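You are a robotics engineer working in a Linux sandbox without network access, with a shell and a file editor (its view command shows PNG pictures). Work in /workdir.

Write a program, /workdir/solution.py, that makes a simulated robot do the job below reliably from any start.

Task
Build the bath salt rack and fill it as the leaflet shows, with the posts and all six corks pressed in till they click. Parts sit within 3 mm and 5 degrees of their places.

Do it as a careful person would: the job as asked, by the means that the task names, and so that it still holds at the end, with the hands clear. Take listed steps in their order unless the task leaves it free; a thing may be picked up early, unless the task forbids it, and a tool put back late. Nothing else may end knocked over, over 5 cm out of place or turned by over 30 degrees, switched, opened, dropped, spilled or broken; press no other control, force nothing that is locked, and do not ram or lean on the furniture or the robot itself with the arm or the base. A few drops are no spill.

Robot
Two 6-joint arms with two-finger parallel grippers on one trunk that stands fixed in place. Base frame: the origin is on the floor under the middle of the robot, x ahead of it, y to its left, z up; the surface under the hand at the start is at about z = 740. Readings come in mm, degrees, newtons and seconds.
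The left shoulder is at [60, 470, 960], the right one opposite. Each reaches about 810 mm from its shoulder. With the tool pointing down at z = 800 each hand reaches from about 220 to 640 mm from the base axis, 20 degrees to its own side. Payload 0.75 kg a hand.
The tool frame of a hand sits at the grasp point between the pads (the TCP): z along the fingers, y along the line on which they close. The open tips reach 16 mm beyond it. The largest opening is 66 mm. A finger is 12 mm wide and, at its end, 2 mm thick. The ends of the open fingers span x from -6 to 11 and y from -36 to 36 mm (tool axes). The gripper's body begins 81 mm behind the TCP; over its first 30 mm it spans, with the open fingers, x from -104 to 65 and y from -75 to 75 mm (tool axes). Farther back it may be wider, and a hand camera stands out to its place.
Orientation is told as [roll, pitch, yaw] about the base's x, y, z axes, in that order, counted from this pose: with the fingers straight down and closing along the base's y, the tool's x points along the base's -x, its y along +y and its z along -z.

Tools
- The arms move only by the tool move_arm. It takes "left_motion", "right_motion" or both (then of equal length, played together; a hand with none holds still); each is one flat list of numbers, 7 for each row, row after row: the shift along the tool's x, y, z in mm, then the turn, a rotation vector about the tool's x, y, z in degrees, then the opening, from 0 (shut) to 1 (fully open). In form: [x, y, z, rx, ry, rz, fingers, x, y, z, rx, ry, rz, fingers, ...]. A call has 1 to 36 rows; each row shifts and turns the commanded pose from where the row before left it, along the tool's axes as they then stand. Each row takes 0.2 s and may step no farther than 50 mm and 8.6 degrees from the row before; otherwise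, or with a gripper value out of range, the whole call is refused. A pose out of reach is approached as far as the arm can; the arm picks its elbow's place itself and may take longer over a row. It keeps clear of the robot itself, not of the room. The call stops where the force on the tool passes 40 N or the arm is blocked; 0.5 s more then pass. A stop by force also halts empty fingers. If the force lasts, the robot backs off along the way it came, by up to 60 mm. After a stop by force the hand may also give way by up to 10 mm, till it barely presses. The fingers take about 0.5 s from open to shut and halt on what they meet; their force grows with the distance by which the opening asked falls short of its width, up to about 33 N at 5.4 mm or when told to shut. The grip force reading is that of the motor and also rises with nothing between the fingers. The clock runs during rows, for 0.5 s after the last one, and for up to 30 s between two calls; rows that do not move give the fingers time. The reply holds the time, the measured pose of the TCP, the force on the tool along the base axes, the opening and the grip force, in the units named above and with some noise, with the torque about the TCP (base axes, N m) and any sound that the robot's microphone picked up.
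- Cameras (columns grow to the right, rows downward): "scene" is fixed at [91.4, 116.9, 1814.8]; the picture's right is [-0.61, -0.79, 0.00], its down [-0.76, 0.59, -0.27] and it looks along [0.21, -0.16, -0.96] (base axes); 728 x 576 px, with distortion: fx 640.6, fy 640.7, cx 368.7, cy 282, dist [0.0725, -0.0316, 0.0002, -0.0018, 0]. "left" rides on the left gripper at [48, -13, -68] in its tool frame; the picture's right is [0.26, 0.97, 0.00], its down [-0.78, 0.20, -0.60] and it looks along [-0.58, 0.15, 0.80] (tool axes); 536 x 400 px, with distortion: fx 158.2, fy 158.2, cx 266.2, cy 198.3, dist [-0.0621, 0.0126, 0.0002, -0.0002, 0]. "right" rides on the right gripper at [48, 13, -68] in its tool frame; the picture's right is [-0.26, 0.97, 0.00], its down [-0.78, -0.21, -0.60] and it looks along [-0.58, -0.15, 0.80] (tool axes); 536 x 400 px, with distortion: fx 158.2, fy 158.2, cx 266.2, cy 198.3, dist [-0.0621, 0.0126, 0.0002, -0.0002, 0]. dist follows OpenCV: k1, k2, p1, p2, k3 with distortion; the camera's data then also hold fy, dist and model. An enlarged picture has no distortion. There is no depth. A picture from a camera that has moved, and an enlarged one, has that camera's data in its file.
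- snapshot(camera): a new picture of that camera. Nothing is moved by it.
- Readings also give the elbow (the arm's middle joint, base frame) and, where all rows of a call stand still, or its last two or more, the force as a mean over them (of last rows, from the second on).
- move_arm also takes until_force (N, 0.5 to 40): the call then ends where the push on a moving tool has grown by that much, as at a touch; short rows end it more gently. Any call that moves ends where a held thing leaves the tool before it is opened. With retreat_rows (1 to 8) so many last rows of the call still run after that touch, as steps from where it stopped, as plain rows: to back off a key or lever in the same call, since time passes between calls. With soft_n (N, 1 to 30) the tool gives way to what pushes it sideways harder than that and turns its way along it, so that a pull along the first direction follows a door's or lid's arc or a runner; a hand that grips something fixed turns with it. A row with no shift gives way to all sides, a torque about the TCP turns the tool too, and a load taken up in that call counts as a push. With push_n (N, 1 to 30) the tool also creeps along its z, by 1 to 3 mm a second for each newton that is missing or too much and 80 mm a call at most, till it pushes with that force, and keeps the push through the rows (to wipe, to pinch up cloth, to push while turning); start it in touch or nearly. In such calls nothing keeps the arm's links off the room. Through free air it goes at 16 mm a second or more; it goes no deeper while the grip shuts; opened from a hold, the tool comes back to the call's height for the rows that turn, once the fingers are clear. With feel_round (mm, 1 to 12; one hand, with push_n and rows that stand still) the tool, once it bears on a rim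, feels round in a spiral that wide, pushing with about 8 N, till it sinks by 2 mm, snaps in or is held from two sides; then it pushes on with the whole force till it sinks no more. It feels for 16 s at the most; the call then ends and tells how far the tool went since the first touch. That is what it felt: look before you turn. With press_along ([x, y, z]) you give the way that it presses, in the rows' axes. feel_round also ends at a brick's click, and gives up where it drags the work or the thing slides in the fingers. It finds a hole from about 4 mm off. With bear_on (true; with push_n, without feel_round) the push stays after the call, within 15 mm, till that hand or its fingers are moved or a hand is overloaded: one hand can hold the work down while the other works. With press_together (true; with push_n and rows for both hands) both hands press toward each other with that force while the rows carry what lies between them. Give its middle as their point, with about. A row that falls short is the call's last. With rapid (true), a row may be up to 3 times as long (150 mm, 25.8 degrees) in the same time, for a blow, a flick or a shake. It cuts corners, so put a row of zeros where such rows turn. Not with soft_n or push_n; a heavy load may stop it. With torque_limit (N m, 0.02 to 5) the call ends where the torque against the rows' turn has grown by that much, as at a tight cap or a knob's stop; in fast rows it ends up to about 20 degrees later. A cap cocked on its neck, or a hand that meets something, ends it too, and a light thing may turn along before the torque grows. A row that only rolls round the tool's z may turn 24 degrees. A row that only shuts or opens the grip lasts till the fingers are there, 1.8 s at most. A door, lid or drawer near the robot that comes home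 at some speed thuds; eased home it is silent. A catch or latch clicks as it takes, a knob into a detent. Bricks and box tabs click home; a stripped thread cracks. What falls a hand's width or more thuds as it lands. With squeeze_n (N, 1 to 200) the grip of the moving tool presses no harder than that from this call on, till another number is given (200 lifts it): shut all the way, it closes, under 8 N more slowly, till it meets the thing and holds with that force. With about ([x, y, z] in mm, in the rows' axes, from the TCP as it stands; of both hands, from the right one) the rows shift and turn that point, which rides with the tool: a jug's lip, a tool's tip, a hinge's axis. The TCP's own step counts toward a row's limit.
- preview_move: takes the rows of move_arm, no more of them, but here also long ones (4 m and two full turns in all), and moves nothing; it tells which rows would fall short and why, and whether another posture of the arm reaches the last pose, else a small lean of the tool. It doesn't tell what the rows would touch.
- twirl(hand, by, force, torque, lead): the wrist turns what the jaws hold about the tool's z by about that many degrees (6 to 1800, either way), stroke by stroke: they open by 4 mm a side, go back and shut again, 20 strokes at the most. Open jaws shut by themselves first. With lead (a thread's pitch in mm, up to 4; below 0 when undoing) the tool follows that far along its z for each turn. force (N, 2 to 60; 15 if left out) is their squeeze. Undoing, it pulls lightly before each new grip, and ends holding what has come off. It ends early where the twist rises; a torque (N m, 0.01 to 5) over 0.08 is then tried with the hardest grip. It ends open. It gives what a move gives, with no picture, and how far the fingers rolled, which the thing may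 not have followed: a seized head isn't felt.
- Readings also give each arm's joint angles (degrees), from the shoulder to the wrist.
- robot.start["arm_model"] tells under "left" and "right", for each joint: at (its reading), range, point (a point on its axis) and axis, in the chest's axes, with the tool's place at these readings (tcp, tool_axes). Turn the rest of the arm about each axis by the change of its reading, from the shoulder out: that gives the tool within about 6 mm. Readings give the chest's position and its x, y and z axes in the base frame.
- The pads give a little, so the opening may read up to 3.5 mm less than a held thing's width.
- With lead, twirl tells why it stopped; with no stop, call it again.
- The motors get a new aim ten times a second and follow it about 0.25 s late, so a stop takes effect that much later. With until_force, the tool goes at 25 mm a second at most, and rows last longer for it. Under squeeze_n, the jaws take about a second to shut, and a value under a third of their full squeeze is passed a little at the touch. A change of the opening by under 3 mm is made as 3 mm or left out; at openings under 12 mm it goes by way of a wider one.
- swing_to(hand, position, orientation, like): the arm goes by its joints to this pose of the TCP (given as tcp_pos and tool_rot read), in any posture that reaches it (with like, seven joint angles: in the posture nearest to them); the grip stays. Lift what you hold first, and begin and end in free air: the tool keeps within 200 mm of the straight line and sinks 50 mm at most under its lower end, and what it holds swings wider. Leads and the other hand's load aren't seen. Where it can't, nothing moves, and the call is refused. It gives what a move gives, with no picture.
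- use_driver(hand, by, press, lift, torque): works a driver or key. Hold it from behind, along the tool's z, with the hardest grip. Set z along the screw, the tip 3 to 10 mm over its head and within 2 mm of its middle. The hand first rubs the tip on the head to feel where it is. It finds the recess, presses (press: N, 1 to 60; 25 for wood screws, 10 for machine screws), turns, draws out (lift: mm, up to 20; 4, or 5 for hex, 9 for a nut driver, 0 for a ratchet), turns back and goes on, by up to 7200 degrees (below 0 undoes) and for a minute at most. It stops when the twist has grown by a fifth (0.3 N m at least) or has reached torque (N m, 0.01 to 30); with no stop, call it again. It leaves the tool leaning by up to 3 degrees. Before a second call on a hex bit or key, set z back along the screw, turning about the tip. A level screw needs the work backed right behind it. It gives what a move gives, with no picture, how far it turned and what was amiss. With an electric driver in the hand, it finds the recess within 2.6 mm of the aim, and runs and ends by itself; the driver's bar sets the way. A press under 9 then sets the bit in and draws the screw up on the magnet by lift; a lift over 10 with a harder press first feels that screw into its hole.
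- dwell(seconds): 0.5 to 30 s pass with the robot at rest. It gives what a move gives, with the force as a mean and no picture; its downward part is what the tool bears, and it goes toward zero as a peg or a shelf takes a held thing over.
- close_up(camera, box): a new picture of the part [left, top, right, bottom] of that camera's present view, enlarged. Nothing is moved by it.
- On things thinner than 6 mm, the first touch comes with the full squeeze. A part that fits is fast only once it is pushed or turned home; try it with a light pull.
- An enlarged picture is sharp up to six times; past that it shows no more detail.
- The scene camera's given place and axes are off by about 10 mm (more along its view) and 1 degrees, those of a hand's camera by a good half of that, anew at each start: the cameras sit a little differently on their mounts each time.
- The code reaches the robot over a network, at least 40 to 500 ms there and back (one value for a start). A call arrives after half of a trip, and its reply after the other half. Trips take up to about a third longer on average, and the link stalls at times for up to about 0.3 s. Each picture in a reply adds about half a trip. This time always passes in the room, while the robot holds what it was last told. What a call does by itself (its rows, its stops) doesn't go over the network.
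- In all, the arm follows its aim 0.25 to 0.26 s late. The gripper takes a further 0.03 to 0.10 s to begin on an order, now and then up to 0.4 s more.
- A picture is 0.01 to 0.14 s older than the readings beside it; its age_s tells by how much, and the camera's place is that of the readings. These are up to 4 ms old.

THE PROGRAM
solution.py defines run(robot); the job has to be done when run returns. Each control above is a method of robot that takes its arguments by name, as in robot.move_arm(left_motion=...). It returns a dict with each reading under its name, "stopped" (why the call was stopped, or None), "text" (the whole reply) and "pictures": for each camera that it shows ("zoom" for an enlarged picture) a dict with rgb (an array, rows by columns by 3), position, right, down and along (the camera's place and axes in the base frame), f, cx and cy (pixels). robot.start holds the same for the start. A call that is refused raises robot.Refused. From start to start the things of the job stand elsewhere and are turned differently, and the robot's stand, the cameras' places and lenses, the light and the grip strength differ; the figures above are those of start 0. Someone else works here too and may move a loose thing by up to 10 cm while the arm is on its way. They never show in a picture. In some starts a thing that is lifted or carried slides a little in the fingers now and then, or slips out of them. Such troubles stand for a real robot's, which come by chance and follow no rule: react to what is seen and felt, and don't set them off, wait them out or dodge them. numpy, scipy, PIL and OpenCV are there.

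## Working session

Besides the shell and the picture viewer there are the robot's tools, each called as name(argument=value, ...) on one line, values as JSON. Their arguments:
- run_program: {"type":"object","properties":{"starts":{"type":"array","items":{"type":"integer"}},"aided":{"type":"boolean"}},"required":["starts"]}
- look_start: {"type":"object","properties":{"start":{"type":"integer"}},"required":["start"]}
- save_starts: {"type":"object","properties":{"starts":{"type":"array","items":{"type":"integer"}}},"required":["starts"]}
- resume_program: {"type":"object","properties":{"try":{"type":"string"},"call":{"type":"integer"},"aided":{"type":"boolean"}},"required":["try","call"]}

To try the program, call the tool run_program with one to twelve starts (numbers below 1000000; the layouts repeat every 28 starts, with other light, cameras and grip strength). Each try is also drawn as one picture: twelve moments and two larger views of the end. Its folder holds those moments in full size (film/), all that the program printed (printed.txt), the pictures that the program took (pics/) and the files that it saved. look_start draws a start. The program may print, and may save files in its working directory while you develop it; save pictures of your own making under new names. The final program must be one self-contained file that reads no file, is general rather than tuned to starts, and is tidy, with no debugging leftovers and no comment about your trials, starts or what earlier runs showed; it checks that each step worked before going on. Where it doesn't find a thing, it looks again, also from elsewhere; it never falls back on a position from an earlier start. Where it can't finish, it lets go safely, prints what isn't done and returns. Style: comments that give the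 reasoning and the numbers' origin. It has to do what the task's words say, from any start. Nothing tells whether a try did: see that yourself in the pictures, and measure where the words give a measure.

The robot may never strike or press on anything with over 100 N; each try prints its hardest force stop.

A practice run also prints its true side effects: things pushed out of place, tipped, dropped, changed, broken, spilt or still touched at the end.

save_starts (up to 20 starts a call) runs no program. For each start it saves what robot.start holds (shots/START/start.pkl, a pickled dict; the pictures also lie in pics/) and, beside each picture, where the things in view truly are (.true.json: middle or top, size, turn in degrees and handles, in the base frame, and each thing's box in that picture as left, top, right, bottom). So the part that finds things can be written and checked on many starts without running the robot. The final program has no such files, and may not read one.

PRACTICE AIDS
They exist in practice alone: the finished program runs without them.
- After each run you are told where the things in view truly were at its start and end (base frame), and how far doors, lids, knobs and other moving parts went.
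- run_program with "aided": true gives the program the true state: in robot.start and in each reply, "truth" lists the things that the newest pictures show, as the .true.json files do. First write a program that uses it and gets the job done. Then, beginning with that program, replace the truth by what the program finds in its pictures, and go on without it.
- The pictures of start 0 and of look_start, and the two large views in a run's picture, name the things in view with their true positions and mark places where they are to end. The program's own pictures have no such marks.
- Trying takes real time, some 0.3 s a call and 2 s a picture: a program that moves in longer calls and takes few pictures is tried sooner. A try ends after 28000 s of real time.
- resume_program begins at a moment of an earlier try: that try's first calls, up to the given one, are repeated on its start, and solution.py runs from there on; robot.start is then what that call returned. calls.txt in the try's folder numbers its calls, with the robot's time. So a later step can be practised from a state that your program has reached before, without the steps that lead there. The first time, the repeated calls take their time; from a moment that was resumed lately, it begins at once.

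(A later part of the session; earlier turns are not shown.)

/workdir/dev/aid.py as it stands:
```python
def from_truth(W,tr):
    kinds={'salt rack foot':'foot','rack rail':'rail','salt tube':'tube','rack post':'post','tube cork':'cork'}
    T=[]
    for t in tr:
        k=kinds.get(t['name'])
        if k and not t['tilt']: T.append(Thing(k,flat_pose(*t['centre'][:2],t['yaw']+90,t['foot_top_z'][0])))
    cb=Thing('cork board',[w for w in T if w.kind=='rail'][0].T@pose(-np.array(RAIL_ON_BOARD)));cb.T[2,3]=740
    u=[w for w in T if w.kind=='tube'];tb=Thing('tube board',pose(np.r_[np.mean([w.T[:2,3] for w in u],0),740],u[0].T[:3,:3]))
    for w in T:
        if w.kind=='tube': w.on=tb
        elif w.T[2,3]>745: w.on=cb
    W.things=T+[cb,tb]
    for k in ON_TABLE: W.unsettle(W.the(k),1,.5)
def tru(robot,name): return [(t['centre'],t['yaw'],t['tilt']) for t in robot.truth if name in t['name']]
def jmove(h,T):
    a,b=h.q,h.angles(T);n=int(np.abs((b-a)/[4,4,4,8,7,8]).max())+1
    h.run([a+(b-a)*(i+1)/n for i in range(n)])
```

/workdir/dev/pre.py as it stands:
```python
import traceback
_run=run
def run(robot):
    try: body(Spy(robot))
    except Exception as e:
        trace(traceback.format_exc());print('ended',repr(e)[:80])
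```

View /tmp/m.png

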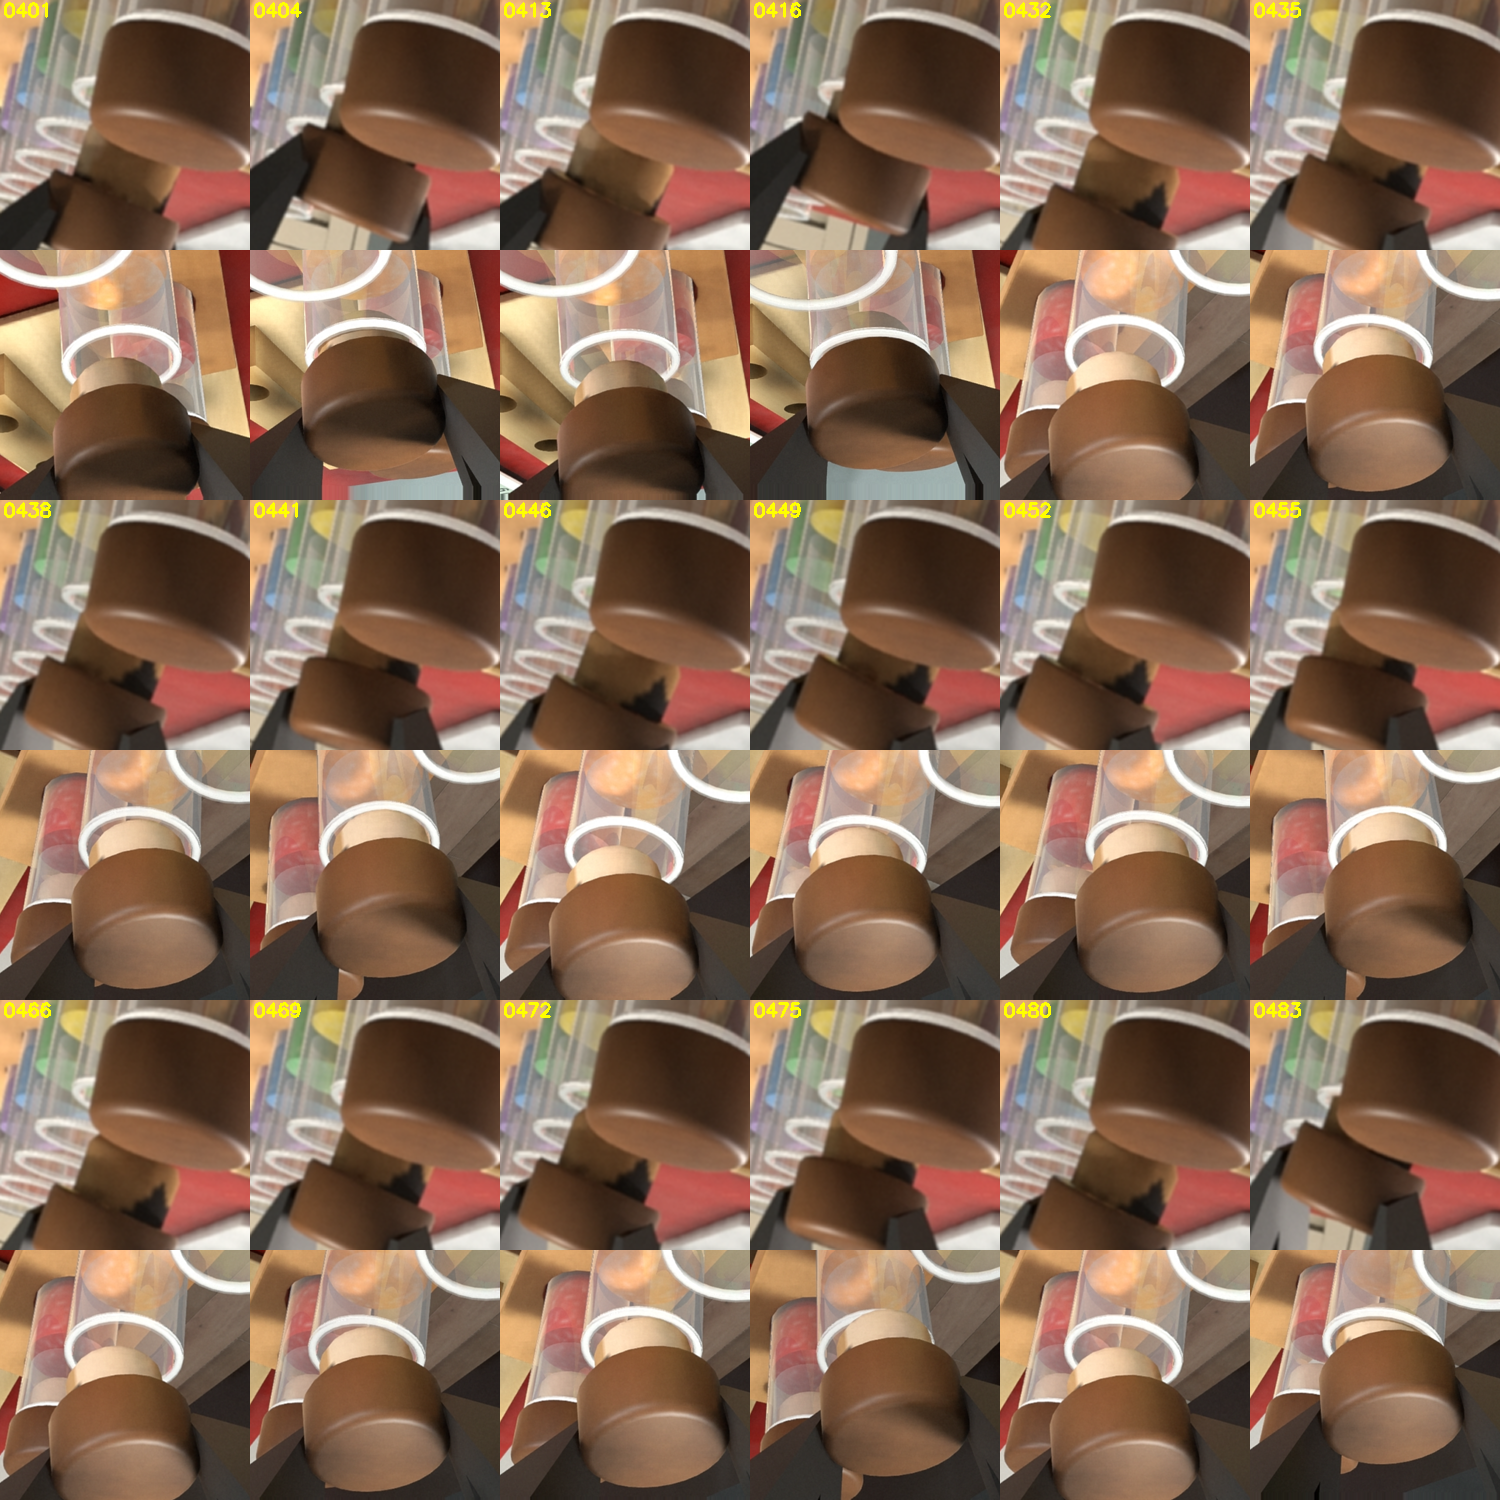

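```bash
cd /workdir && ls && wc -l src/* && cat mk.sh && cat src/70_handling*
```

```text
L
__pycache__
dev
ed.py
exp
log.txt
mk.sh
pics
runs
shots
solution.py
src
start0
    95 src/10_geom.py
   202 src/20_shapes.py
   207 src/30_vision.py
   216 src/35_search.py
    55 src/40_kin.py
    61 src/45_gripper.py
   271 src/50_hand.py
   247 src/60_world.py
   241 src/65_survey.py
   373 src/70_handling.py
   287 src/80_job.py
  2255 total
#!/bin/bash
# mk.sh EXPERIMENT : library + debugging + experiment -> solution.py
cat src/[1-8]*.py dev/debug.py dev/aid.py dev/pre.py exp/$1.py > solution.py; python3 -m py_compile solution.py
# ----------------------------------------------------------------------------------------------
# Taking things and putting them in.
# ----------------------------------------------------------------------------------------------
PAD = np.array([PAD_X, 0, 8.0])                 # the point between the pads that a thing's axis goes through
ROOM = 6.0                                      # between each open finger and the thing
LIFT = {'post': 35, 'tube': 50, 'cork': 35, 'rail': 35}         # takes it well clear of its holder
# Where to try for a hole, in mm away from the shoulder and to the left of that.  A leaning end
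# finds it from the near side more easily than from the far one.
PECKS = [[(0, 0), (-2, 0), (-1, 1.6), (-1, -1.6), (1.8, 0)],
         [(-0.5, 0), (-3.3, 0), (-2, 2.5), (-2, -2.5), (2.8, 0), (1.2, -2.2), (1.2, 2.2)]]


def spun(kind, step=15):
    """The turns about its own axis that leave a thing as it is."""
    return [pose(R=turn(angle * Z)) for angle in range(0, 360, 180 if kind == 'rail' else step)]


def grips_for(kind, any_way=False):
    """Ways to hold a thing, the best first: cost, width, and the tool's pose in the thing's frame.

    A lean of 20 degrees from its axis shows the thing best.  More is needed to reach far or to take
    what lies on its side, and a negative lean has the camera on top.
    """
    grips = []
    for lean in range(-170, 181, 10) if any_way else range(-75, 80, 5):
        cost = 0 if any_way else abs(lean - 20) / 20 if lean >= 0 else 1.5 - lean / 25
        if kind == 'cork':
            # The pads cover the head; drawn back by 3.5 mm they still hold, and keep off what it lies on.
            T = tool_pose((17.5 + 4.5 * np.cos(np.radians(lean))) * Z, 0, lean) @ pose(-PAD)
            grips += [(cost + back / 7, 2 * CORK_R, T @ pose(-back * Z)) for back in (0, 3.5)[:1 + (abs(lean) > 35)]]
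        else:
            # Where there is room a tube is held low, so that it may slide a good way without falling.
            width, heights, spin = {'post': (2 * POST_R, [46, 57], 0), 'tube': (2 * TUBE_R, [90, 96, 101], 0),
                                    'rail': (RAIL_SIZE[0], [9], 90)}[kind]
            grips += [(cost + 0.7 * i, width, tool_pose(height * Z, spin, lean) @ pose(-PAD)) for i, height in enumerate(heights)]
    if any_way and kind == 'cork':              # end to end, for one that lies along a wall
        grips += [(1.5, CORK_LENGTH, tool_pose(12 * Z, 0, 90) @ pose(R=turn(roll * Z)) @ pose(-PAD - 2 * Z))
                  for roll in (90, -90)]
    return sorted(grips, key=lambda grip: grip[0])


class Worker:
    def __init__(self, world):
        self.world = world
        self.attempt, self.failures = None, []      # tool poses: the one being tried, and those that went wrong

    # ---- choosing a grip

    def note_failure(self):
        """Makes the next try at the same spot come from another side, if there is one."""
        if self.attempt is not None:
            self.failures.append(self.attempt)
        self.attempt = None

    def easiest(self, hand, poses, width, rise, thing):
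        """Of some tool poses, the one that is easiest to come straight down to, and its cost."""
        poses = [T for T in poses if T[2, 2] < -0.2]
        costs = [hand.awkwardness(T) + max(0, angle_between(T[:3, 2], -Z) - 35) / 40
                 + sum(1.5 for old in self.failures if norm(difference(T, old)) < 22) for T in poses]
        best = np.inf, None
        for i in np.argsort(costs):
            if costs[i] >= best[0]:
                break
            cost, gap = max(costs[i], hand.awkwardness(shifted(poses[i], rise * Z))), 40.0
            # Brushing what lies right under the tips does no harm, so the lowest test is 3 mm up.
            for up in np.r_[3, 10, np.arange(20, rise + 1, 15)]:
                if gap >= 1.5 and cost < best[0]:
                    gap = min(gap, self.world.clearance(hand, shifted(poses[i], up * Z), width, [thing]) - 0.1 * min(up - 3, 40))
            cost += max(0, 8 - gap) ** 2 / 7
            if gap >= 1.5 and cost < best[0]:
                best = cost, poses[i]
        return best

    def plan(self, hand, thing, seats, any_way=False):
        """The easiest way to move a thing to one of the seats: cost, width, the tool's pose to take it, seat."""
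        best, turns = (np.inf, None, None, None), spun(thing.kind)
        for cost, width, grip in grips_for(thing.kind, any_way):
            if cost >= best[0]:
                break
            more, start = self.easiest(hand, [thing.T @ R @ grip for R in turns], width + 2 * ROOM, LIFT[thing.kind] + 15, thing)
            for seat in seats:
                if cost + more + seat.cost < best[0]:
                    last, _ = self.easiest(hand, [seat.T @ R @ grip for R in turns], width + 8, seat.hover, thing)
                    best = min(best, (cost + more + seat.cost + last, width, start, seat), key=lambda way: way[0])
        trace('plan', thing.name, hand.side, float(best[0]), *([angle_between(-best[2][:3, 2], thing.axis), angle_between(-best[2][:3, 2], Z), heading(best[2][:3, 2]), hand.angles(best[2])] if best[2] is not None else []))
        return best

    # ---- taking

    def check_place(self, hand, thing):
        """Looks whether a thing is where it is thought to be, and measures it there."""
        pictures = self.world.look(hand, thing.on, around(thing, 40))
        tipped = thing.kind == 'cork' and thing.axis[2] < 0.998
        spread = [1.5, 1.5, 0.7, 3, 3, 4] if tipped else [1.5, 1.5, 0.3, 0.5, 0.5, 1.0]
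        if not self.world.refine(pictures, thing, spread, axes=np.eye(3)):
            raise Lost(thing)

    def take(self, hand, thing, width, T):
        """Grips a thing with the tool at T, or where the thing turns out to need it, and lifts it."""
        grip, lift = inverse(T) @ thing.T, LIFT[thing.kind]
        pad = apply(inverse(grip), PAD)

        def aim():
            # A round thing's fit may spin it about its axis, which the hand must not follow.
            R = thing.T[:3, :3] @ grip[:3, :3].T if thing.kind == 'rail' else turn_between(T[:3, :3] @ grip[:3, 2], thing.axis) @ T[:3, :3]
            return pose(thing.T[:3, 3] - R @ grip[:3, 3], R)

        hand.opening, self.attempt = width + 2 * ROOM, T
        self.world.travel(hand, shifted(T, (lift + 10) * Z))
        self.check_place(hand, thing)
        hand.settle(shifted(aim(), 18 * Z), PAD, 2.5)
        hand.settle(aim(), PAD)
        self.check_place(hand, thing)
        trace('  off by', apply(inverse(hand.T) @ aim(), PAD) - PAD)
        if norm(apply(aim(), PAD) - apply(hand.T, PAD)) > 2.5:
            hand.settle(aim(), PAD)
        hand.open_to(0)
        trace('  width', hand.width)
        if not width - 4 < hand.width < width + 1.5:
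            hand.open_to(width + 2 * ROOM)
            raise Lost(thing)
        hand.held, hand.grip, hand.span = thing, inverse(hand.T) @ thing.T, width
        hand.origin = Seat(thing.on, inverse(thing.on.T) @ thing.T, {'post': [POST_LOW], 'tube': [26]}.get(thing.kind, []))
        # The pads square the thing up and draw it into their middle.
        axis = hand.grip[:3, 2]
        square = Y * np.sign(axis[1]) if abs(grip[1, 2]) > 0.7 else axis * (1, 0, 1)
        hand.grip = turned_about(turn_between(axis, square), PAD) @ hand.grip
        hand.grip[1, 3] -= apply(hand.grip, pad)[1]
        self.world.unsettle(thing.on, 0.5, 0.2)
        thing.on = None
        hand.update()
        hand.rise(lift, 30)

    # ---- putting in

    def watch(self, hand, seat, wide=False, touched=False):
        """Measures the seat, and the load in the fingers, which may have slid there, or swung if it was touched."""
        world, thing = self.world, hand.held
        pictures = world.look(hand, seat.base, np.r_[around(thing, 12), apply(seat.T, lattice([(-20, 20)] * 3, 40))], wide)
        record('watch', self, pictures, hand, seat, wide, touched)
        # It can slide along its axis, and swing about the line between the pads.
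        along = thing.axis if abs(hand.grip[1, 2]) < 0.7 else hand.T[:3, 2]
        axes, pivot = np.c_[np.cross(hand.T[:3, 1], along), hand.T[:3, 1], along], apply(hand.T, PAD)
        spread = [1.0, 0.4, 1.5, 0.8, {'cork': 5.0, 'post': 2.0}.get(thing.kind, 1.0) * (1 + touched), 0.5]
        slides = (0, -3.5, 3.5, -7, 7, -10.5, -14, -17.5)
        for swings, least in (((0,), 0.62), ((0, 6, -6, 12, -12, 20, -20), 0.4)):
            starts = [np.array([0, 0, slide, 0, swing, 0]) for swing in swings for slide in slides][1:]
            if world.refine(pictures, thing, spread, pivot, axes, starts, least):
                break
        else:
            raise Trouble(f'the {thing.name} is not seen in the fingers')
        hand.grip = inverse(hand.T) @ thing.T
        if seat.tube:
            world.refine(pictures[-1:], seat.tube, [0.3, 0.3, 0.2, 0.7, 0.7, 0.01], seat.tube.at(0, 0, 20))
        trace('  at', self.offset(hand, seat), thing.axis * 57.3, 'grip', apply(inverse(hand.grip), PAD))

    @staticmethod
    def offset(hand, seat):
        return (hand.held.T - seat.T)[:3, 3]

    @staticmethod
    def over(hand, seat, like, up, aside=(0, 0, 0)):
        """The tool pose nearest to like that holds the load square, that far above its seat."""
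        home = seat.T
        R = turn_between(like[:3, :3] @ hand.grip[:3, 2], home[:3, 2]) @ like[:3, :3]
        if hand.held.kind == 'rail':
            R = turn(wrap(heading(home[:, 0]) - heading(R @ hand.grip[:3, 0]), 180) * Z) @ R
        return pose(home[:3, 3] + up * Z + aside - R @ hand.grip[:3, 3], R)

    def approach(self, hand, seat):
        """Brings the load to just above its seat's first mouth.  Returns the tool's pose for the seat."""
        thing, tip = hand.held, hand.grip[:3, 3]
        poses = [seat.T @ R @ inverse(hand.grip) for R in spun(thing.kind, 5)]
        like = self.easiest(hand, poses, hand.span + 6, seat.hover, thing)[1]
        if like is None:
            raise Stuck(f'the {thing.name} is held so that it does not reach its place')
        self.attempt = like
        if thing.kind == 'rail':
            # Right under the hand the rail would hide the foot.
            beside = [self.over(hand, seat, like, seat.hover + 5, x * seat.T[:3, 0]) for x in (-65, -45, 45, 65)]
            self.world.travel(hand, max(beside, key=lambda T: self.world.in_view(hand, T, seat.base) * (
                hand.awkwardness(T) < np.inf and self.world.clearance(hand, T, hand.span, load=True) > 10)))
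            self.watch(hand, seat, wide=True)
            hand.glide(self.over(hand, seat, like, seat.hover - 5))
        else:
            self.world.travel(hand, self.over(hand, seat, like, seat.hover))
            self.watch(hand, seat, wide=True)
            hand.settle(self.over(hand, seat, like, seat.hover - 11), tip, 3.0)
            self.watch(hand, seat)
        return like

    def enter(self, hand, seat, like, mouth, pivot=None):
        """Pecks with the load's end round the hole, whose mouth is that far above the seat, till it drops in.

        The arm can't be aimed better than to a millimetre or two, and the holes leave less than one.
        Rubbing would not search sideways, as the waist is too soft to overcome the friction.  A flat
        end is leaned by 8 degrees, so that its low edge dips in and leads the rest.  A tube that is
        already through the rail swings about it, at the pivot's height.
        """
        kind = hand.held.kind
        out = unit((seat.T[:3, 3] - hand.link.shoulder) * (1, 1, 0))
        side, lean = np.cross(Z, out), 8 * (kind in ('post', 'cork'))

        def at(up, aside, twist=0.0):
            T = self.over(hand, seat, like, mouth + up, aside if pivot is None else 0 * X)
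            if pivot is None:
                return turned_about(turn(twist * Z - lean * side), apply(T, hand.grip[:3, 3])) @ T
            return turned_about(turn_between(-Z, aside - (pivot - mouth) * Z), apply(seat.T, pivot * Z)) @ T

        for round_, pecks in enumerate(PECKS):
            if round_:
                # The pecks may have moved the work or the load, so both are measured again.
                self.world.unsettle(seat.base, 1.0, 0.4)
                hand.glide(self.over(hand, seat, like, max(mouth, offset[2]) + 7), 25, free=False)
                self.watch(hand, seat, touched=True)
            drift = np.zeros(3)
            hand.settle(at(4, drift), hand.grip[:3, 3])
            for i, (a, b) in enumerate(pecks):
                aside, twist = a * out + b * side, (kind == 'rail') * 0.6 * (0, 0, 1, -1)[i % 4]
                hand.peck([at(up, aside + drift, twist) for up in (2, 0, -1.5, -2, -2)], hand.grip[:3, 3])
                offset = self.offset(hand, seat)
                trace('  enter', 5 * round_ + i, offset @ out, offset @ side, offset[2] - mouth, hand.force[2])
                if offset[2] < mouth - 2.5:
                    return True
                if offset[2] > mouth + 3:       # it is not held where it is thought to be
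                    break
                drift += 0.4 * np.clip(aside - offset, -3, 3) * (1, 1, 0)
        return False

    def sink(self, hand, seat, like, to):
        """Lets the load down till it is that far above its seat."""
        hand.glide(self.over(hand, seat, like, to), 20, free=False)
        trace('  sunk', self.offset(hand, seat), hand.force)

    def press(self, hand, T, point, most):
        """Bears down with a point of the tool, harder and harder, till a click or till it has sunk that far."""
        spot, lean = apply(T, point), np.zeros(3)
        for force in range(4, 35, 3):
            sunk = apply(hand.T, point) - spot
            if 'snap' in hand.heard or -sunk[2] > most:
                break
            lean -= 0.6 * sunk * (1, 1, 0) * (force > 4)
            hand.bear(shifted(T, sunk[2] * Z + lean), point, force)
            trace('  press', force, apply(hand.T, point) - spot, hand.force, hand.width)
        hand.relax()

    def put(self, hand, seat, press=False):
        """Puts the load in or on a seat, presses it till it clicks if asked, and lets go."""
        thing, hand.heard = hand.held, ''
        like = self.approach(hand, seat)
        try:
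            for i, mouth in enumerate(seat.mouths):
                if i:
                    self.sink(hand, seat, like, mouth + 5)
                if not self.enter(hand, seat, like, mouth, seat.mouths[0] - 5 if i else None):
                    raise Trouble(f'the {thing.name} does not find its hole')
        except Trouble:
            self.world.unsettle(seat.base, 2.0, 1.0)
            hand.rise(seat.hover - self.offset(hand, seat)[2], 30)
            raise
        self.sink(hand, seat, like, min(2, self.offset(hand, seat)[2]) if press else 0)
        if press:
            self.press(hand, self.over(hand, seat, like, 0), hand.grip[:3, 3], 5)
        elif self.offset(hand, seat)[2] > 0.5:
            hand.bear(self.over(hand, seat, like, 0), hand.grip[:3, 3], 2)
            hand.relax()
        hand.held, thing.T, thing.on, seat.part = None, seat.T, seat.base, thing
        seat.clicked = 'snap' in hand.heard
        self.world.unsettle(seat.base, 1.5, 0.6)
        hand.open_to(hand.span + 8)
        hand.rise(45)

    def set_down(self, hand, seat):
        """Lowers the load onto a flat seat without looking, and lets go."""
        poses = [seat.T @ R @ inverse(hand.grip) for R in spun(hand.held.kind, 5)]
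        T = min(poses, key=lambda T: (hand.awkwardness(T), -hand.spare_reach(T)))
        self.world.travel(hand, shifted(T, 50 * Z))
        hand.glide(T, 25, free=False)
        hand.bear(T, hand.grip[:3, 3], 2)
        hand.held = None
        hand.open_to(hand.span + 8)
        hand.rise(60)

    # ---- making sure

    def stands_proud(self, hand, seat):
        """Measures a part in its seat from where the hand is, and returns by how much it is too high."""
        thing = seat.part
        thing.T, thing.on = seat.T, None
        try:
            pictures = self.world.look(hand, seat.base, around(thing, 30), wide=thing.kind == 'rail')
        finally:
            thing.T, thing.on = seat.T, seat.base
        spread = [0.4, 0.4, 2.5, 2.5, 1.0, 0.2] if thing.kind == 'rail' else [0.6, 0.6, 2.5, 1.0, 1.0, 0.01]
        if not self.world.refine(pictures, thing, spread, thing.at(0, 0, 0), starts=[np.r_[up * Z, 0 * Z] for up in (4, 8)]):
            raise Lost(thing)
        ends = [(0, y * (thing.kind == 'rail'), 0) for y in POST_Y]
        proud = float(np.max(apply(thing.T, ends)[:, 2] - apply(seat.T, ends)[:, 2]))
        trace('PROUD', thing.name, proud, seat.clicked, thing.axis * 57.3)
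        return proud

    def press_top(self, hand, seat):
        """Presses a part home with the fingertips: on a cork's top, a post's shoulder or the rail's high end."""
        thing, hand.heard = seat.part, ''
        spots = {'cork': [(0, 0, CORK_LENGTH)], 'post': [(0, 0, POST_HIGH)], 'rail': [(0, y, RAIL_SIZE[2]) for y in (108, -108)]}
        spot = max(apply(thing.T, spots[thing.kind]), key=lambda point: point[2])
        tip, width = np.array([TIP_X[1], 0, TIP_Z]), (2 * PEG_R + 2 * ROOM) * (thing.kind == 'post')
        poses = [tool_pose(spot, azimuth, tilt) @ pose(-tip) for tilt in range(5, 65, 5) for azimuth in range(-90, 91, 15)]
        T = self.easiest(hand, poses, width, 30, thing)[1]
        if T is None:
            raise Trouble(f'the {thing.name} is out of reach')
        hand.opening = width
        self.world.travel(hand, shifted(T, 30 * Z))
        hand.settle(shifted(T, 4 * Z), tip)
        hand.open_to(0)
        hand.glide(shifted(T, -Z), 15, free=False)
        self.press(hand, T, tip, 2 + (thing.T - seat.T)[2, 3] + 10 * (thing.kind == 'rail'))
        seat.clicked |= 'snap' in hand.heard
        self.world.unsettle(seat.base, 1.5, 0.6)
        if width:
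            hand.open_to(width)
        hand.rise(45)
        hand.open_to(40)

    # ---- sliding the foot

    def slide(self, goal, make_way):
        """Pinches the wall between two recesses of the foot and draws it over the table to the goal."""
        world, foot, options = self.world, self.world.the('foot'), []
        for hand in world.hands:
            for y in np.convolve(TUBE_Y, (0.5, 0.5), 'valid'):
                for spin in (0, 180):
                    for lean in range(0, 45, 5):
                        # The tips' lower corners go 5.5 mm down into the recesses, which are 8 deep.
                        tips = (0, y, FOOT_SIZE[2] - 5.5 + 4.9 * np.sin(np.radians(lean)))
                        grip = tool_pose(tips, spin, lean) @ pose((-PAD_X, 0, -TIP_Z))
                        cost = max(hand.awkwardness(shifted(T @ grip, up * Z)) for T in (foot.T, goal) for up in (0, 40))
                        options.append((cost + abs(y) / 72 + abs(lean - 10) / 15, hand, grip))
        for cost, hand, grip in sorted(options, key=lambda option: option[0]):
            if cost == np.inf:
                raise Trouble('the foot is out of reach')
            if min(world.clearance(hand, foot.T @ grip, 28, [foot]), world.clearance(hand, goal @ grip, 28, world.family(foot))) > 5:
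                break
        make_way(hand)
        hand.opening, tips = 27, (PAD_X, 0, TIP_Z)
        world.travel(hand, shifted(foot.T @ grip, 45 * Z))
        for up in (12, 0):
            if not world.locate(hand, [hand.picture()], foot):
                raise Lost(foot)
            hand.settle(shifted(foot.T @ grip, up * Z), tips, 1.5)
        hand.open_to(0)
        trace('slide', hand.side, cost, hand.width)
        if 7 < hand.width < 14:
            grip, aim = inverse(foot.T) @ hand.T, goal
            hand.glide(aim @ grip, free=False)
            # The soft arm lags behind its aim by the foot's drag, so the aim is moved on by what is missing.
            for _ in range(4):
                miss = difference(goal, hand.T @ inverse(grip)) * (1, 1, 0, 0, 0, 1)
                trace('  miss', miss)
                if norm(miss[:2]) < 3 and abs(miss[5]) < 1.5:
                    break
                aim = nudged(aim, 0.6 * miss)
                hand.tremble(hand.angles(aim @ grip))
            now = hand.T @ inverse(grip)
            world.put(foot, flat_pose(now[0, 3], now[1, 3], heading(now[:, 0])))
            hand.relax()
        hand.open_to(24)
        hand.rise(60)
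        world.unsettle(foot, 3, 2)
        if not world.locate(hand, [hand.picture()], foot):
            raise Lost(foot)
```

```bash
cd /workdir && cat src/80_job* && cat exp/full.py && cat exp/ent2.py
```

```text
# ----------------------------------------------------------------------------------------------
# The job, step by step as on the leaflet.
# ----------------------------------------------------------------------------------------------
# Heights above the foot's underside at which the parts' lower ends rest.
POST_SEAT, RAIL_SEAT, TUBE_SEAT = 8.8, 75.0, 12.3
FOOT_OUTLINE = lattice([(-FOOT_SIZE[0] / 2, FOOT_SIZE[0] / 2), (-FOOT_SIZE[1] / 2, FOOT_SIZE[1] / 2), (5, 5)], 8)


class Job:
    def __init__(self, robot):
        self.world = World(robot)
        self.scout, self.worker = Scout(self.world), Worker(self.world)
        self.seats = {}                         # by the name of what belongs there
        self.foot_is_set = False

    # ---- when something goes wrong

    def persist(self, step, *arguments):
        """Runs a step until it works, six times at the most, sorting out what went wrong in between."""
        trouble = None
        for _ in range(6):
            try:
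                if trouble:
                    self.recover(trouble)
                return step(*arguments)
            except Trouble as error:
                trouble = error
                self.worker.note_failure()
                trace('TROUBLE', error)
                checkpoint(self, 'trouble')
        raise trouble

    def recover(self, trouble):
        world, lost = self.world, [trouble.thing] if isinstance(trouble, Lost) else []
        for hand in world.hands:
            if hand.held:
                hand.open_to(0)
                if abs(hand.width - hand.span) > 6:
                    lost.append(hand.held)
                    hand.held.T, hand.held.on, hand.held = hand.origin.T, hand.origin.base, None
                    trace('DROPPED', lost[-1].name)
            if world.clearance(hand, hand.T, hand.width) < 15 and not hand.held:
                hand.open_to(min(hand.width + 6, FULL_OPENING))
                hand.rise(50)
            if hand.held and isinstance(trouble, Stuck):
                self.put_away(hand)
        for thing in lost:
            self.find_again(thing)

    def find_again(self, thing):
        if thing.kind in ON_TABLE:
            self.foot_is_set &= thing.kind != 'foot'
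            self.scout.find_big(thing.kind)
            return
        for seat in self.seats.values():
            if seat.part is thing:
                seat.part, seat.clicked = None, False
        if thing.kind == 'cork':
            thing.on = self.world.the('cork board')
            self.scout.find_corks()
        else:
            self.scout.find_big(thing.on.kind)

    def put_away(self, hand):
        """Puts a load back where it came from."""
        thing = hand.held
        self.worker.put(hand, hand.origin)
        thing.sure = thing.kind != 'cork'

    # ---- corks that lie badly

    def make_sure_of(self, cork):
        if not cork.sure and not self.scout.examine(cork):
            raise Lost(cork)

    def lay_aside(self, cork):
        """Moves a cork to a free spot: upright if one grip can do that, else lying so that the next one can."""
        world, hand, board = self.world, self.world.right, self.world.the('cork board')
        spot = self.scout.free_spot()
        out = heading(apply(board.T, spot) - hand.link.shoulder) - heading(board.T[:, 0])
        seats = [Seat(board, pose(spot))]
        for swing in (0, 45, -45, 90, -90):     # of the plug's way from straight out
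            R = turn((out + swing) * Z) @ turn(-90 * Y)
            seats.append(Seat(board, pose(spot + CORK_R * Z - 17.5 * R[:, 2], R), cost=3 + abs(swing) / 90))
        if cork.axis[2] < 0.95 and norm((cork.middle - apply(board.T, spot))[:2]) > 90:
            # Where there is no room to turn it, it is carried as it lies.
            R = board.T[:3, :3].T @ cork.T[:3, :3]
            seats.append(Seat(board, pose(spot - 17.5 * R[:, 2] * (1, 1, 0) - apply(pose(R=R), cork.shape.fixed[:, 0])[:, 2].min() * Z, R), cost=6))
        _, width, T, seat = self.worker.plan(hand, cork, seats, any_way=True)
        if seat is None:
            return False
        self.worker.take(hand, cork, width, T)
        hand.origin = seat
        self.put_away(hand)
        cork.sure = seat is seats[0]
        return True

    # ---- step 1: the foot

    def strain(self, T):
        """With the foot at T, the longest way that an arm has to reach: the right one to posts, the left to tubes.

        Posts are held lower, which costs 15 mm.  Past 700 mm the arm nears its end, and each mm counts thrice.
        """
        way = max(norm((apply(T, (0, y, 0)) - hand.link.shoulder)[:2]) + more
                  for hand, ys, more in ((self.world.right, POST_Y, 15), (self.world.left, TUBE_Y, 0)) for y in ys)
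        return way + 2 * max(0, way - 700)

    def way_gaps(self, goal, things):
        """For each thing, its least gap to the foot at each of nine points on its straight way to the goal."""
        start = self.world.the('foot').T
        way = [apply(nudged(start, share * difference(goal, start)), FOOT_OUTLINE) for share in np.linspace(0, 1, 9)]
        return np.array([[thing.shape.distance(apply(inverse(thing.T), points + up * Z)).min() for points in way]
                         for thing in things for up in [8 * (thing.kind == 'cork')]]).reshape(-1, 9)

    def place_for_foot(self):
        """Where both arms reach all of the rack best: square to the table's edge and a little way in from it.

        It stays where it is unless that saves 20 mm of reach, which is ample up to 650 mm.
        """
        world, foot = self.world, self.world.the('foot')
        boards = [world.the('cork board'), world.the('tube board')]
        edge = boards[0].T @ world.edge
        middle = np.mean(apply(inverse(edge), [board.middle for board in boards])[:, 1])
        yaw = heading(foot.T[:, 0]) - heading(edge[:, 0])

        def cost(goal):
            gaps = self.way_gaps(goal, boards)
            scrapes = np.maximum(0, np.minimum(gaps[:, 0] - 1, 6) - gaps.min(axis=1)).sum()
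            skew = abs(wrap(heading(goal[:, 0]) - heading(edge[:, 0]), 180))
            gap, rim = gaps[:, -1].min(), world.on_table(apply(goal, FOOT_OUTLINE)).min()
            return (max(650, self.strain(goal)) + 0.6 * skew + 3 * max(0, 16 - gap) + 6 * max(0, 10 - gap)
                    + max(0, 15 - rim) + 15 * scrapes)

        goals = [edge @ pose((FOOT_SIZE[0] / 2 + x, middle + y, 0), turn((yaw - wrap(yaw, 180)) * Z))
                 for x in (8, 15, 35, 55) for y in sorted(range(-40, 41, 4), key=abs)]
        goal = min(goals, key=cost)
        return goal if cost(goal) < cost(foot.T) - 20 else foot.T

    def set_foot(self):
        """Clears the corks out of the rack's way and draws the foot to where it is best built on."""
        world, foot, passed_over = self.world, self.world.the('foot'), []
        for _ in range(10):
            goal, corks = self.place_for_foot(), [cork for cork in self.scout.loose_corks() if cork not in passed_over]
            gaps = self.way_gaps(goal, corks)
            # Next to the finished rack there would be no room to lean the hand over a lying cork.
            crowding = [cork for cork, gap in zip(corks, gaps) if gap.min() < 8 or gap[-1] < (18 if cork.axis[2] > 0.95 else 90)]
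            trace('FOOT', foot.T[:2, 3], heading(foot.T[:, 0]), goal[:2, 3], self.strain(foot.T), self.strain(goal), gaps.min(axis=1), gaps[:, -1], len(crowding))
            if not crowding and goal is foot.T:
                break
            if world.right.held:
                self.put_away(world.right)
            elif not crowding:
                self.worker.slide(goal, self.scout.make_way)
                if passed_over:
                    passed_over = []
                    self.scout.find_corks()
            elif not crowding[0].sure:
                self.make_sure_of(crowding[0])
            elif not self.lay_aside(crowding[0]):
                passed_over.append(crowding[0])
        self.foot_is_set = True

    # ---- steps 2 to 6

    def plan_rack(self):
        foot = self.world.the('foot')
        for y, name in zip(POST_Y, ('left post', 'right post')):
            self.seats[name] = Seat(foot, pose((0, y, POST_SEAT)), [POST_LOW])
        self.seats['rail'] = Seat(foot, pose((0, 0, RAIL_SEAT)), [POST_LENGTH - POST_HIGH])
        for y, colour in zip(TUBE_Y, HUES):
            tube = next(thing for thing in self.world.things if thing.name == colour + ' tube')
            self.seats[tube.name] = Seat(foot, pose((0, y, TUBE_SEAT)), [RAIL_SEAT + RAIL_SIZE[2] - TUBE_SEAT, FOOT_SIZE[2] - TUBE_SEAT])
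            self.seats['cork of the ' + tube.name] = Seat(foot, None, [PLUG_LENGTH], tube)

    def fetch(self, hand, name):
        """Takes the part for a seat; of several alike, the easiest."""
        world, seat = self.world, self.seats[name]
        if seat.tube:
            return self.fetch_cork(hand, seat)
        parts = [thing for thing in world.things if thing.name in (name, name.split()[-1]) and thing.on is not seat.base]
        for part in sorted(parts, key=lambda thing: thing.T[0, 3]):
            _, width, T, found = self.worker.plan(hand, part, [seat])
            if found:
                self.scout.make_way(hand)
                return self.worker.take(hand, part, width, T)
        raise Trouble(f'there is no way to take the {name}')

    def fetch_cork(self, hand, seat):
        """Lying corks go first, since the far tubes need the hand to lean as much as they do."""
        if not self.scout.loose_corks():
            self.scout.find_corks()
        for turned in range(3):
            corks = sorted(self.scout.loose_corks(), key=lambda cork: (cork.axis[2] > 0.9, -cork.T[1, 3]))
            for cork in corks:
                self.make_sure_of(cork)
                cost, width, T, _ = self.worker.plan(hand, cork, [seat])
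                if cost < 7 + 2 * turned:
                    self.scout.make_way(hand)
                    return self.worker.take(hand, cork, width, T)
            if not any(self.lay_aside(cork) for cork in corks):
                break
        raise Trouble('there is no cork to be had')

    def install(self, name):
        """Brings one part into its seat from whatever state it is in, and sees that it is home."""
        seat = self.seats[name]
        hand = self.world.left if name.endswith('tube') and not seat.tube else self.world.right
        clicks = bool(seat.tube) or name.endswith('post')
        if not self.foot_is_set and self.seats['rail'].part is None:
            self.set_foot()
        if seat.part is None:
            if not hand.held:
                self.fetch(hand, name)
            self.scout.make_way(hand)
            self.worker.put(hand, seat, clicks)
        else:
            self.scout.face(hand, seat.part.middle, 200, -30 * hand.sign, 35)
        for _ in range(3):
            proud = self.worker.stands_proud(hand, seat)
            if seat.clicked or proud < (0.8 if clicks else 2.5):
                seat.part.T, seat.done = seat.T, True
                return
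            if seat.part.kind == 'tube':
                break
            self.worker.press_top(hand, seat)
        raise Trouble(f'the {name} is not home')

    def build(self):
        world, scout = self.world, self.scout
        self.persist(scout.prepare)
        self.persist(lambda: scout.name_tubes(scout.find_big('tube board')))
        self.persist(scout.find_big, 'cork board')
        self.persist(scout.find_big, 'foot')
        self.persist(scout.compare_arms)
        self.persist(scout.find_edge)
        self.persist(scout.find_corks)
        self.plan_rack()
        checkpoint(self, 'surveyed')
        self.assemble()

    def assemble(self):
        world, scout = self.world, self.scout
        if not self.foot_is_set:
            self.persist(self.set_foot)
        tubes = [colour + ' tube' for colour in HUES]
        corks = ['cork of the ' + tube for tube in tubes]
        # Within a step the far end comes first, so that the hand never works across what is in.
        for names, hand in ((['left post', 'right post'], world.right), (['rail'], world.right),
                            (tubes[:3], world.left), (tubes[3:], world.left), (corks, world.right)):
            if names is corks and not any(self.seats[name].part for name in corks) and not hand.held:
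                self.persist(scout.find_corks)  # taking the rail may have set one rolling
            for name in sorted(names, key=lambda name: hand.sign * self.seats[name].T[1, 3]):
                if not self.seats[name].done:
                    checkpoint(self, name)
                    self.persist(self.install, name)
                    trace('DONE', name)

    def let_go(self, hand):
        """Frees a hand of its load, which goes back where it came from or else onto that board's bare plate."""
        for _ in range(2):
            try:
                return self.put_away(hand) if hand.held else None
            except Trouble as trouble:
                print(f'While putting a part back: {trouble}.')
        if hand.held:
            board = self.world.the('tube board' if hand.held.kind == 'tube' else 'cork board')
            self.worker.set_down(hand, Seat(board, pose({'tube': (0, 40, PLATE), 'rail': RAIL_ON_BOARD}.get(hand.held.kind, (27, -110, PLATE)))))

    def finish(self):
        for hand in self.world.hands:
            try:
                self.let_go(hand)
                self.scout.park(hand)
            except Trouble as trouble:
                print(f'While clearing the hands: {trouble}.')
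        missing = [name for name, seat in self.seats.items() if not seat.done]
        print('Not done: ' + (', '.join(missing) or 'the whole rack') if missing or not self.seats else 'The rack is built and filled.')


def run(robot):
    job = Job(robot)
    try:
        job.build()
    except Trouble as trouble:
        print(f'Stopped: {trouble}.')
    job.finish()
def body(robot): _run(robot)

def body(robot):
    RUN,N=pick(robot);job=restore(robot,RUN,N);W=job.world;w=job.worker;hand=W.right
    W.elbow_room=None;w.failures=[]
    seat=next(s for n,s in sorted(job.seats.items(),key=lambda kv:-kv[1].T[1,3]) if s.tube and not s.done)
    rng=np.random.default_rng(1);mouth=seat.mouths[0]
    out=unit((seat.T[:3,3]-hand.link.shoulder)*(1,1,0));side=np.cross(Z,out)
    def at(up,aside,lean):
        T=w.over(hand,seat,like,mouth+up,aside)
        return turned_about(turn(-lean*side),apply(T,hand.grip[:3,3]))@T
    def stroke(rows):
        path=[hand.angles(at(*r[:3])) for r in rows]
        hand.aim([q+lead+hand.give(q,hand.grip[:3,3],-r[3]*Z) for q,lead,r in zip(path,hand._leads(path),rows)])
        shot()
        o=w.offset(hand,seat);return np.array([o@out,o@side,o[2]-mouth])
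    L_=W.left;P=apply(seat.T,(0,0,14))
    opts=[]
    for a in range(-80,-20,10):
        for t in range(45,75,5):
            eye=P-215*tool_pose(P,a,t+12)[:3,2];T=tool_pose(eye,a,t)@pose(-L_.mount[:3,3])
            if W.clearance(L_,T,66)>15: opts.append((L_.awkwardness(T)-t/15+a/30,a,t,T))
    c,a,t,T=min(opts,key=lambda o:o[0]);trace('left',c,a,t);W.travel(L_,T)
    def shot():
        im=[]
        for h in (L_,hand):
            p=h.picture(P+lattice([(-15,15)]*3,40));c=p.project(P).astype(int);k=int(p.focal[0]*26/norm(p.eye-P))
            im.append(cv2.resize(cv2.getRectSubPix(p.rgb.astype(np.uint8)[...,::-1].copy(),(2*k,2*k),(float(c[0]),float(c[1]))),(250,250),interpolation=cv2.INTER_CUBIC))
        cv2.imwrite(f'shot_{CALLS[0]:04d}.png',np.vstack(im))
    for rep in range(3):
        like=w.approach(hand,seat)
        for name,L,a,b,F,L2 in STRATS:
            e=rng.uniform(-1.5,1.5)*side+rng.uniform(-1.5,1.5)*out
            hand.settle(at(5,a*out+e,L),hand.grip[:3,3])
            shot()
            r=[stroke([(2,a*out+e,L,0),(0,a*out+e,L,0),(-1.5,a*out+e,L,F),(-1.5,a*out+e,L,F)])]
            if r[-1][2]>-2.5 and a!=b: r.append(stroke([(-1.5,(a+(b-a)*s)*out+e,L,F) for s in (.2,.4,.6,.8,1)]))
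            if r[-1][2]>-3 and L2!=L: r.append(stroke([(-2.5,b*(1-s/2)*out+e,L+(L2-L)*s,F) for s in (.25,.5,.75,1)]))
            trace('TRY',name,np.array([e@out,e@side]),*r,'IN' if r[-1][2]<-3 else '')
            hand.glide(w.over(hand,seat,like,mouth+8),25,free=False)
            w.watch(hand,seat,touched=True)
        hand.rise(10)
STRATS=[('drag14',14,2.2,-4,2,3),('drag17',17,2.5,-4,2,3)]
def pick(robot):
    best=[]
    for run,n in (('027_start96',445),('027_start99',612),('027_start85',391)):
        j=restore(robot,run,n);best.append((norm(j.world.right.reading[:3,3]-robot.start['right_tcp_pos']),run,n))
    return min(best)[1:]
```

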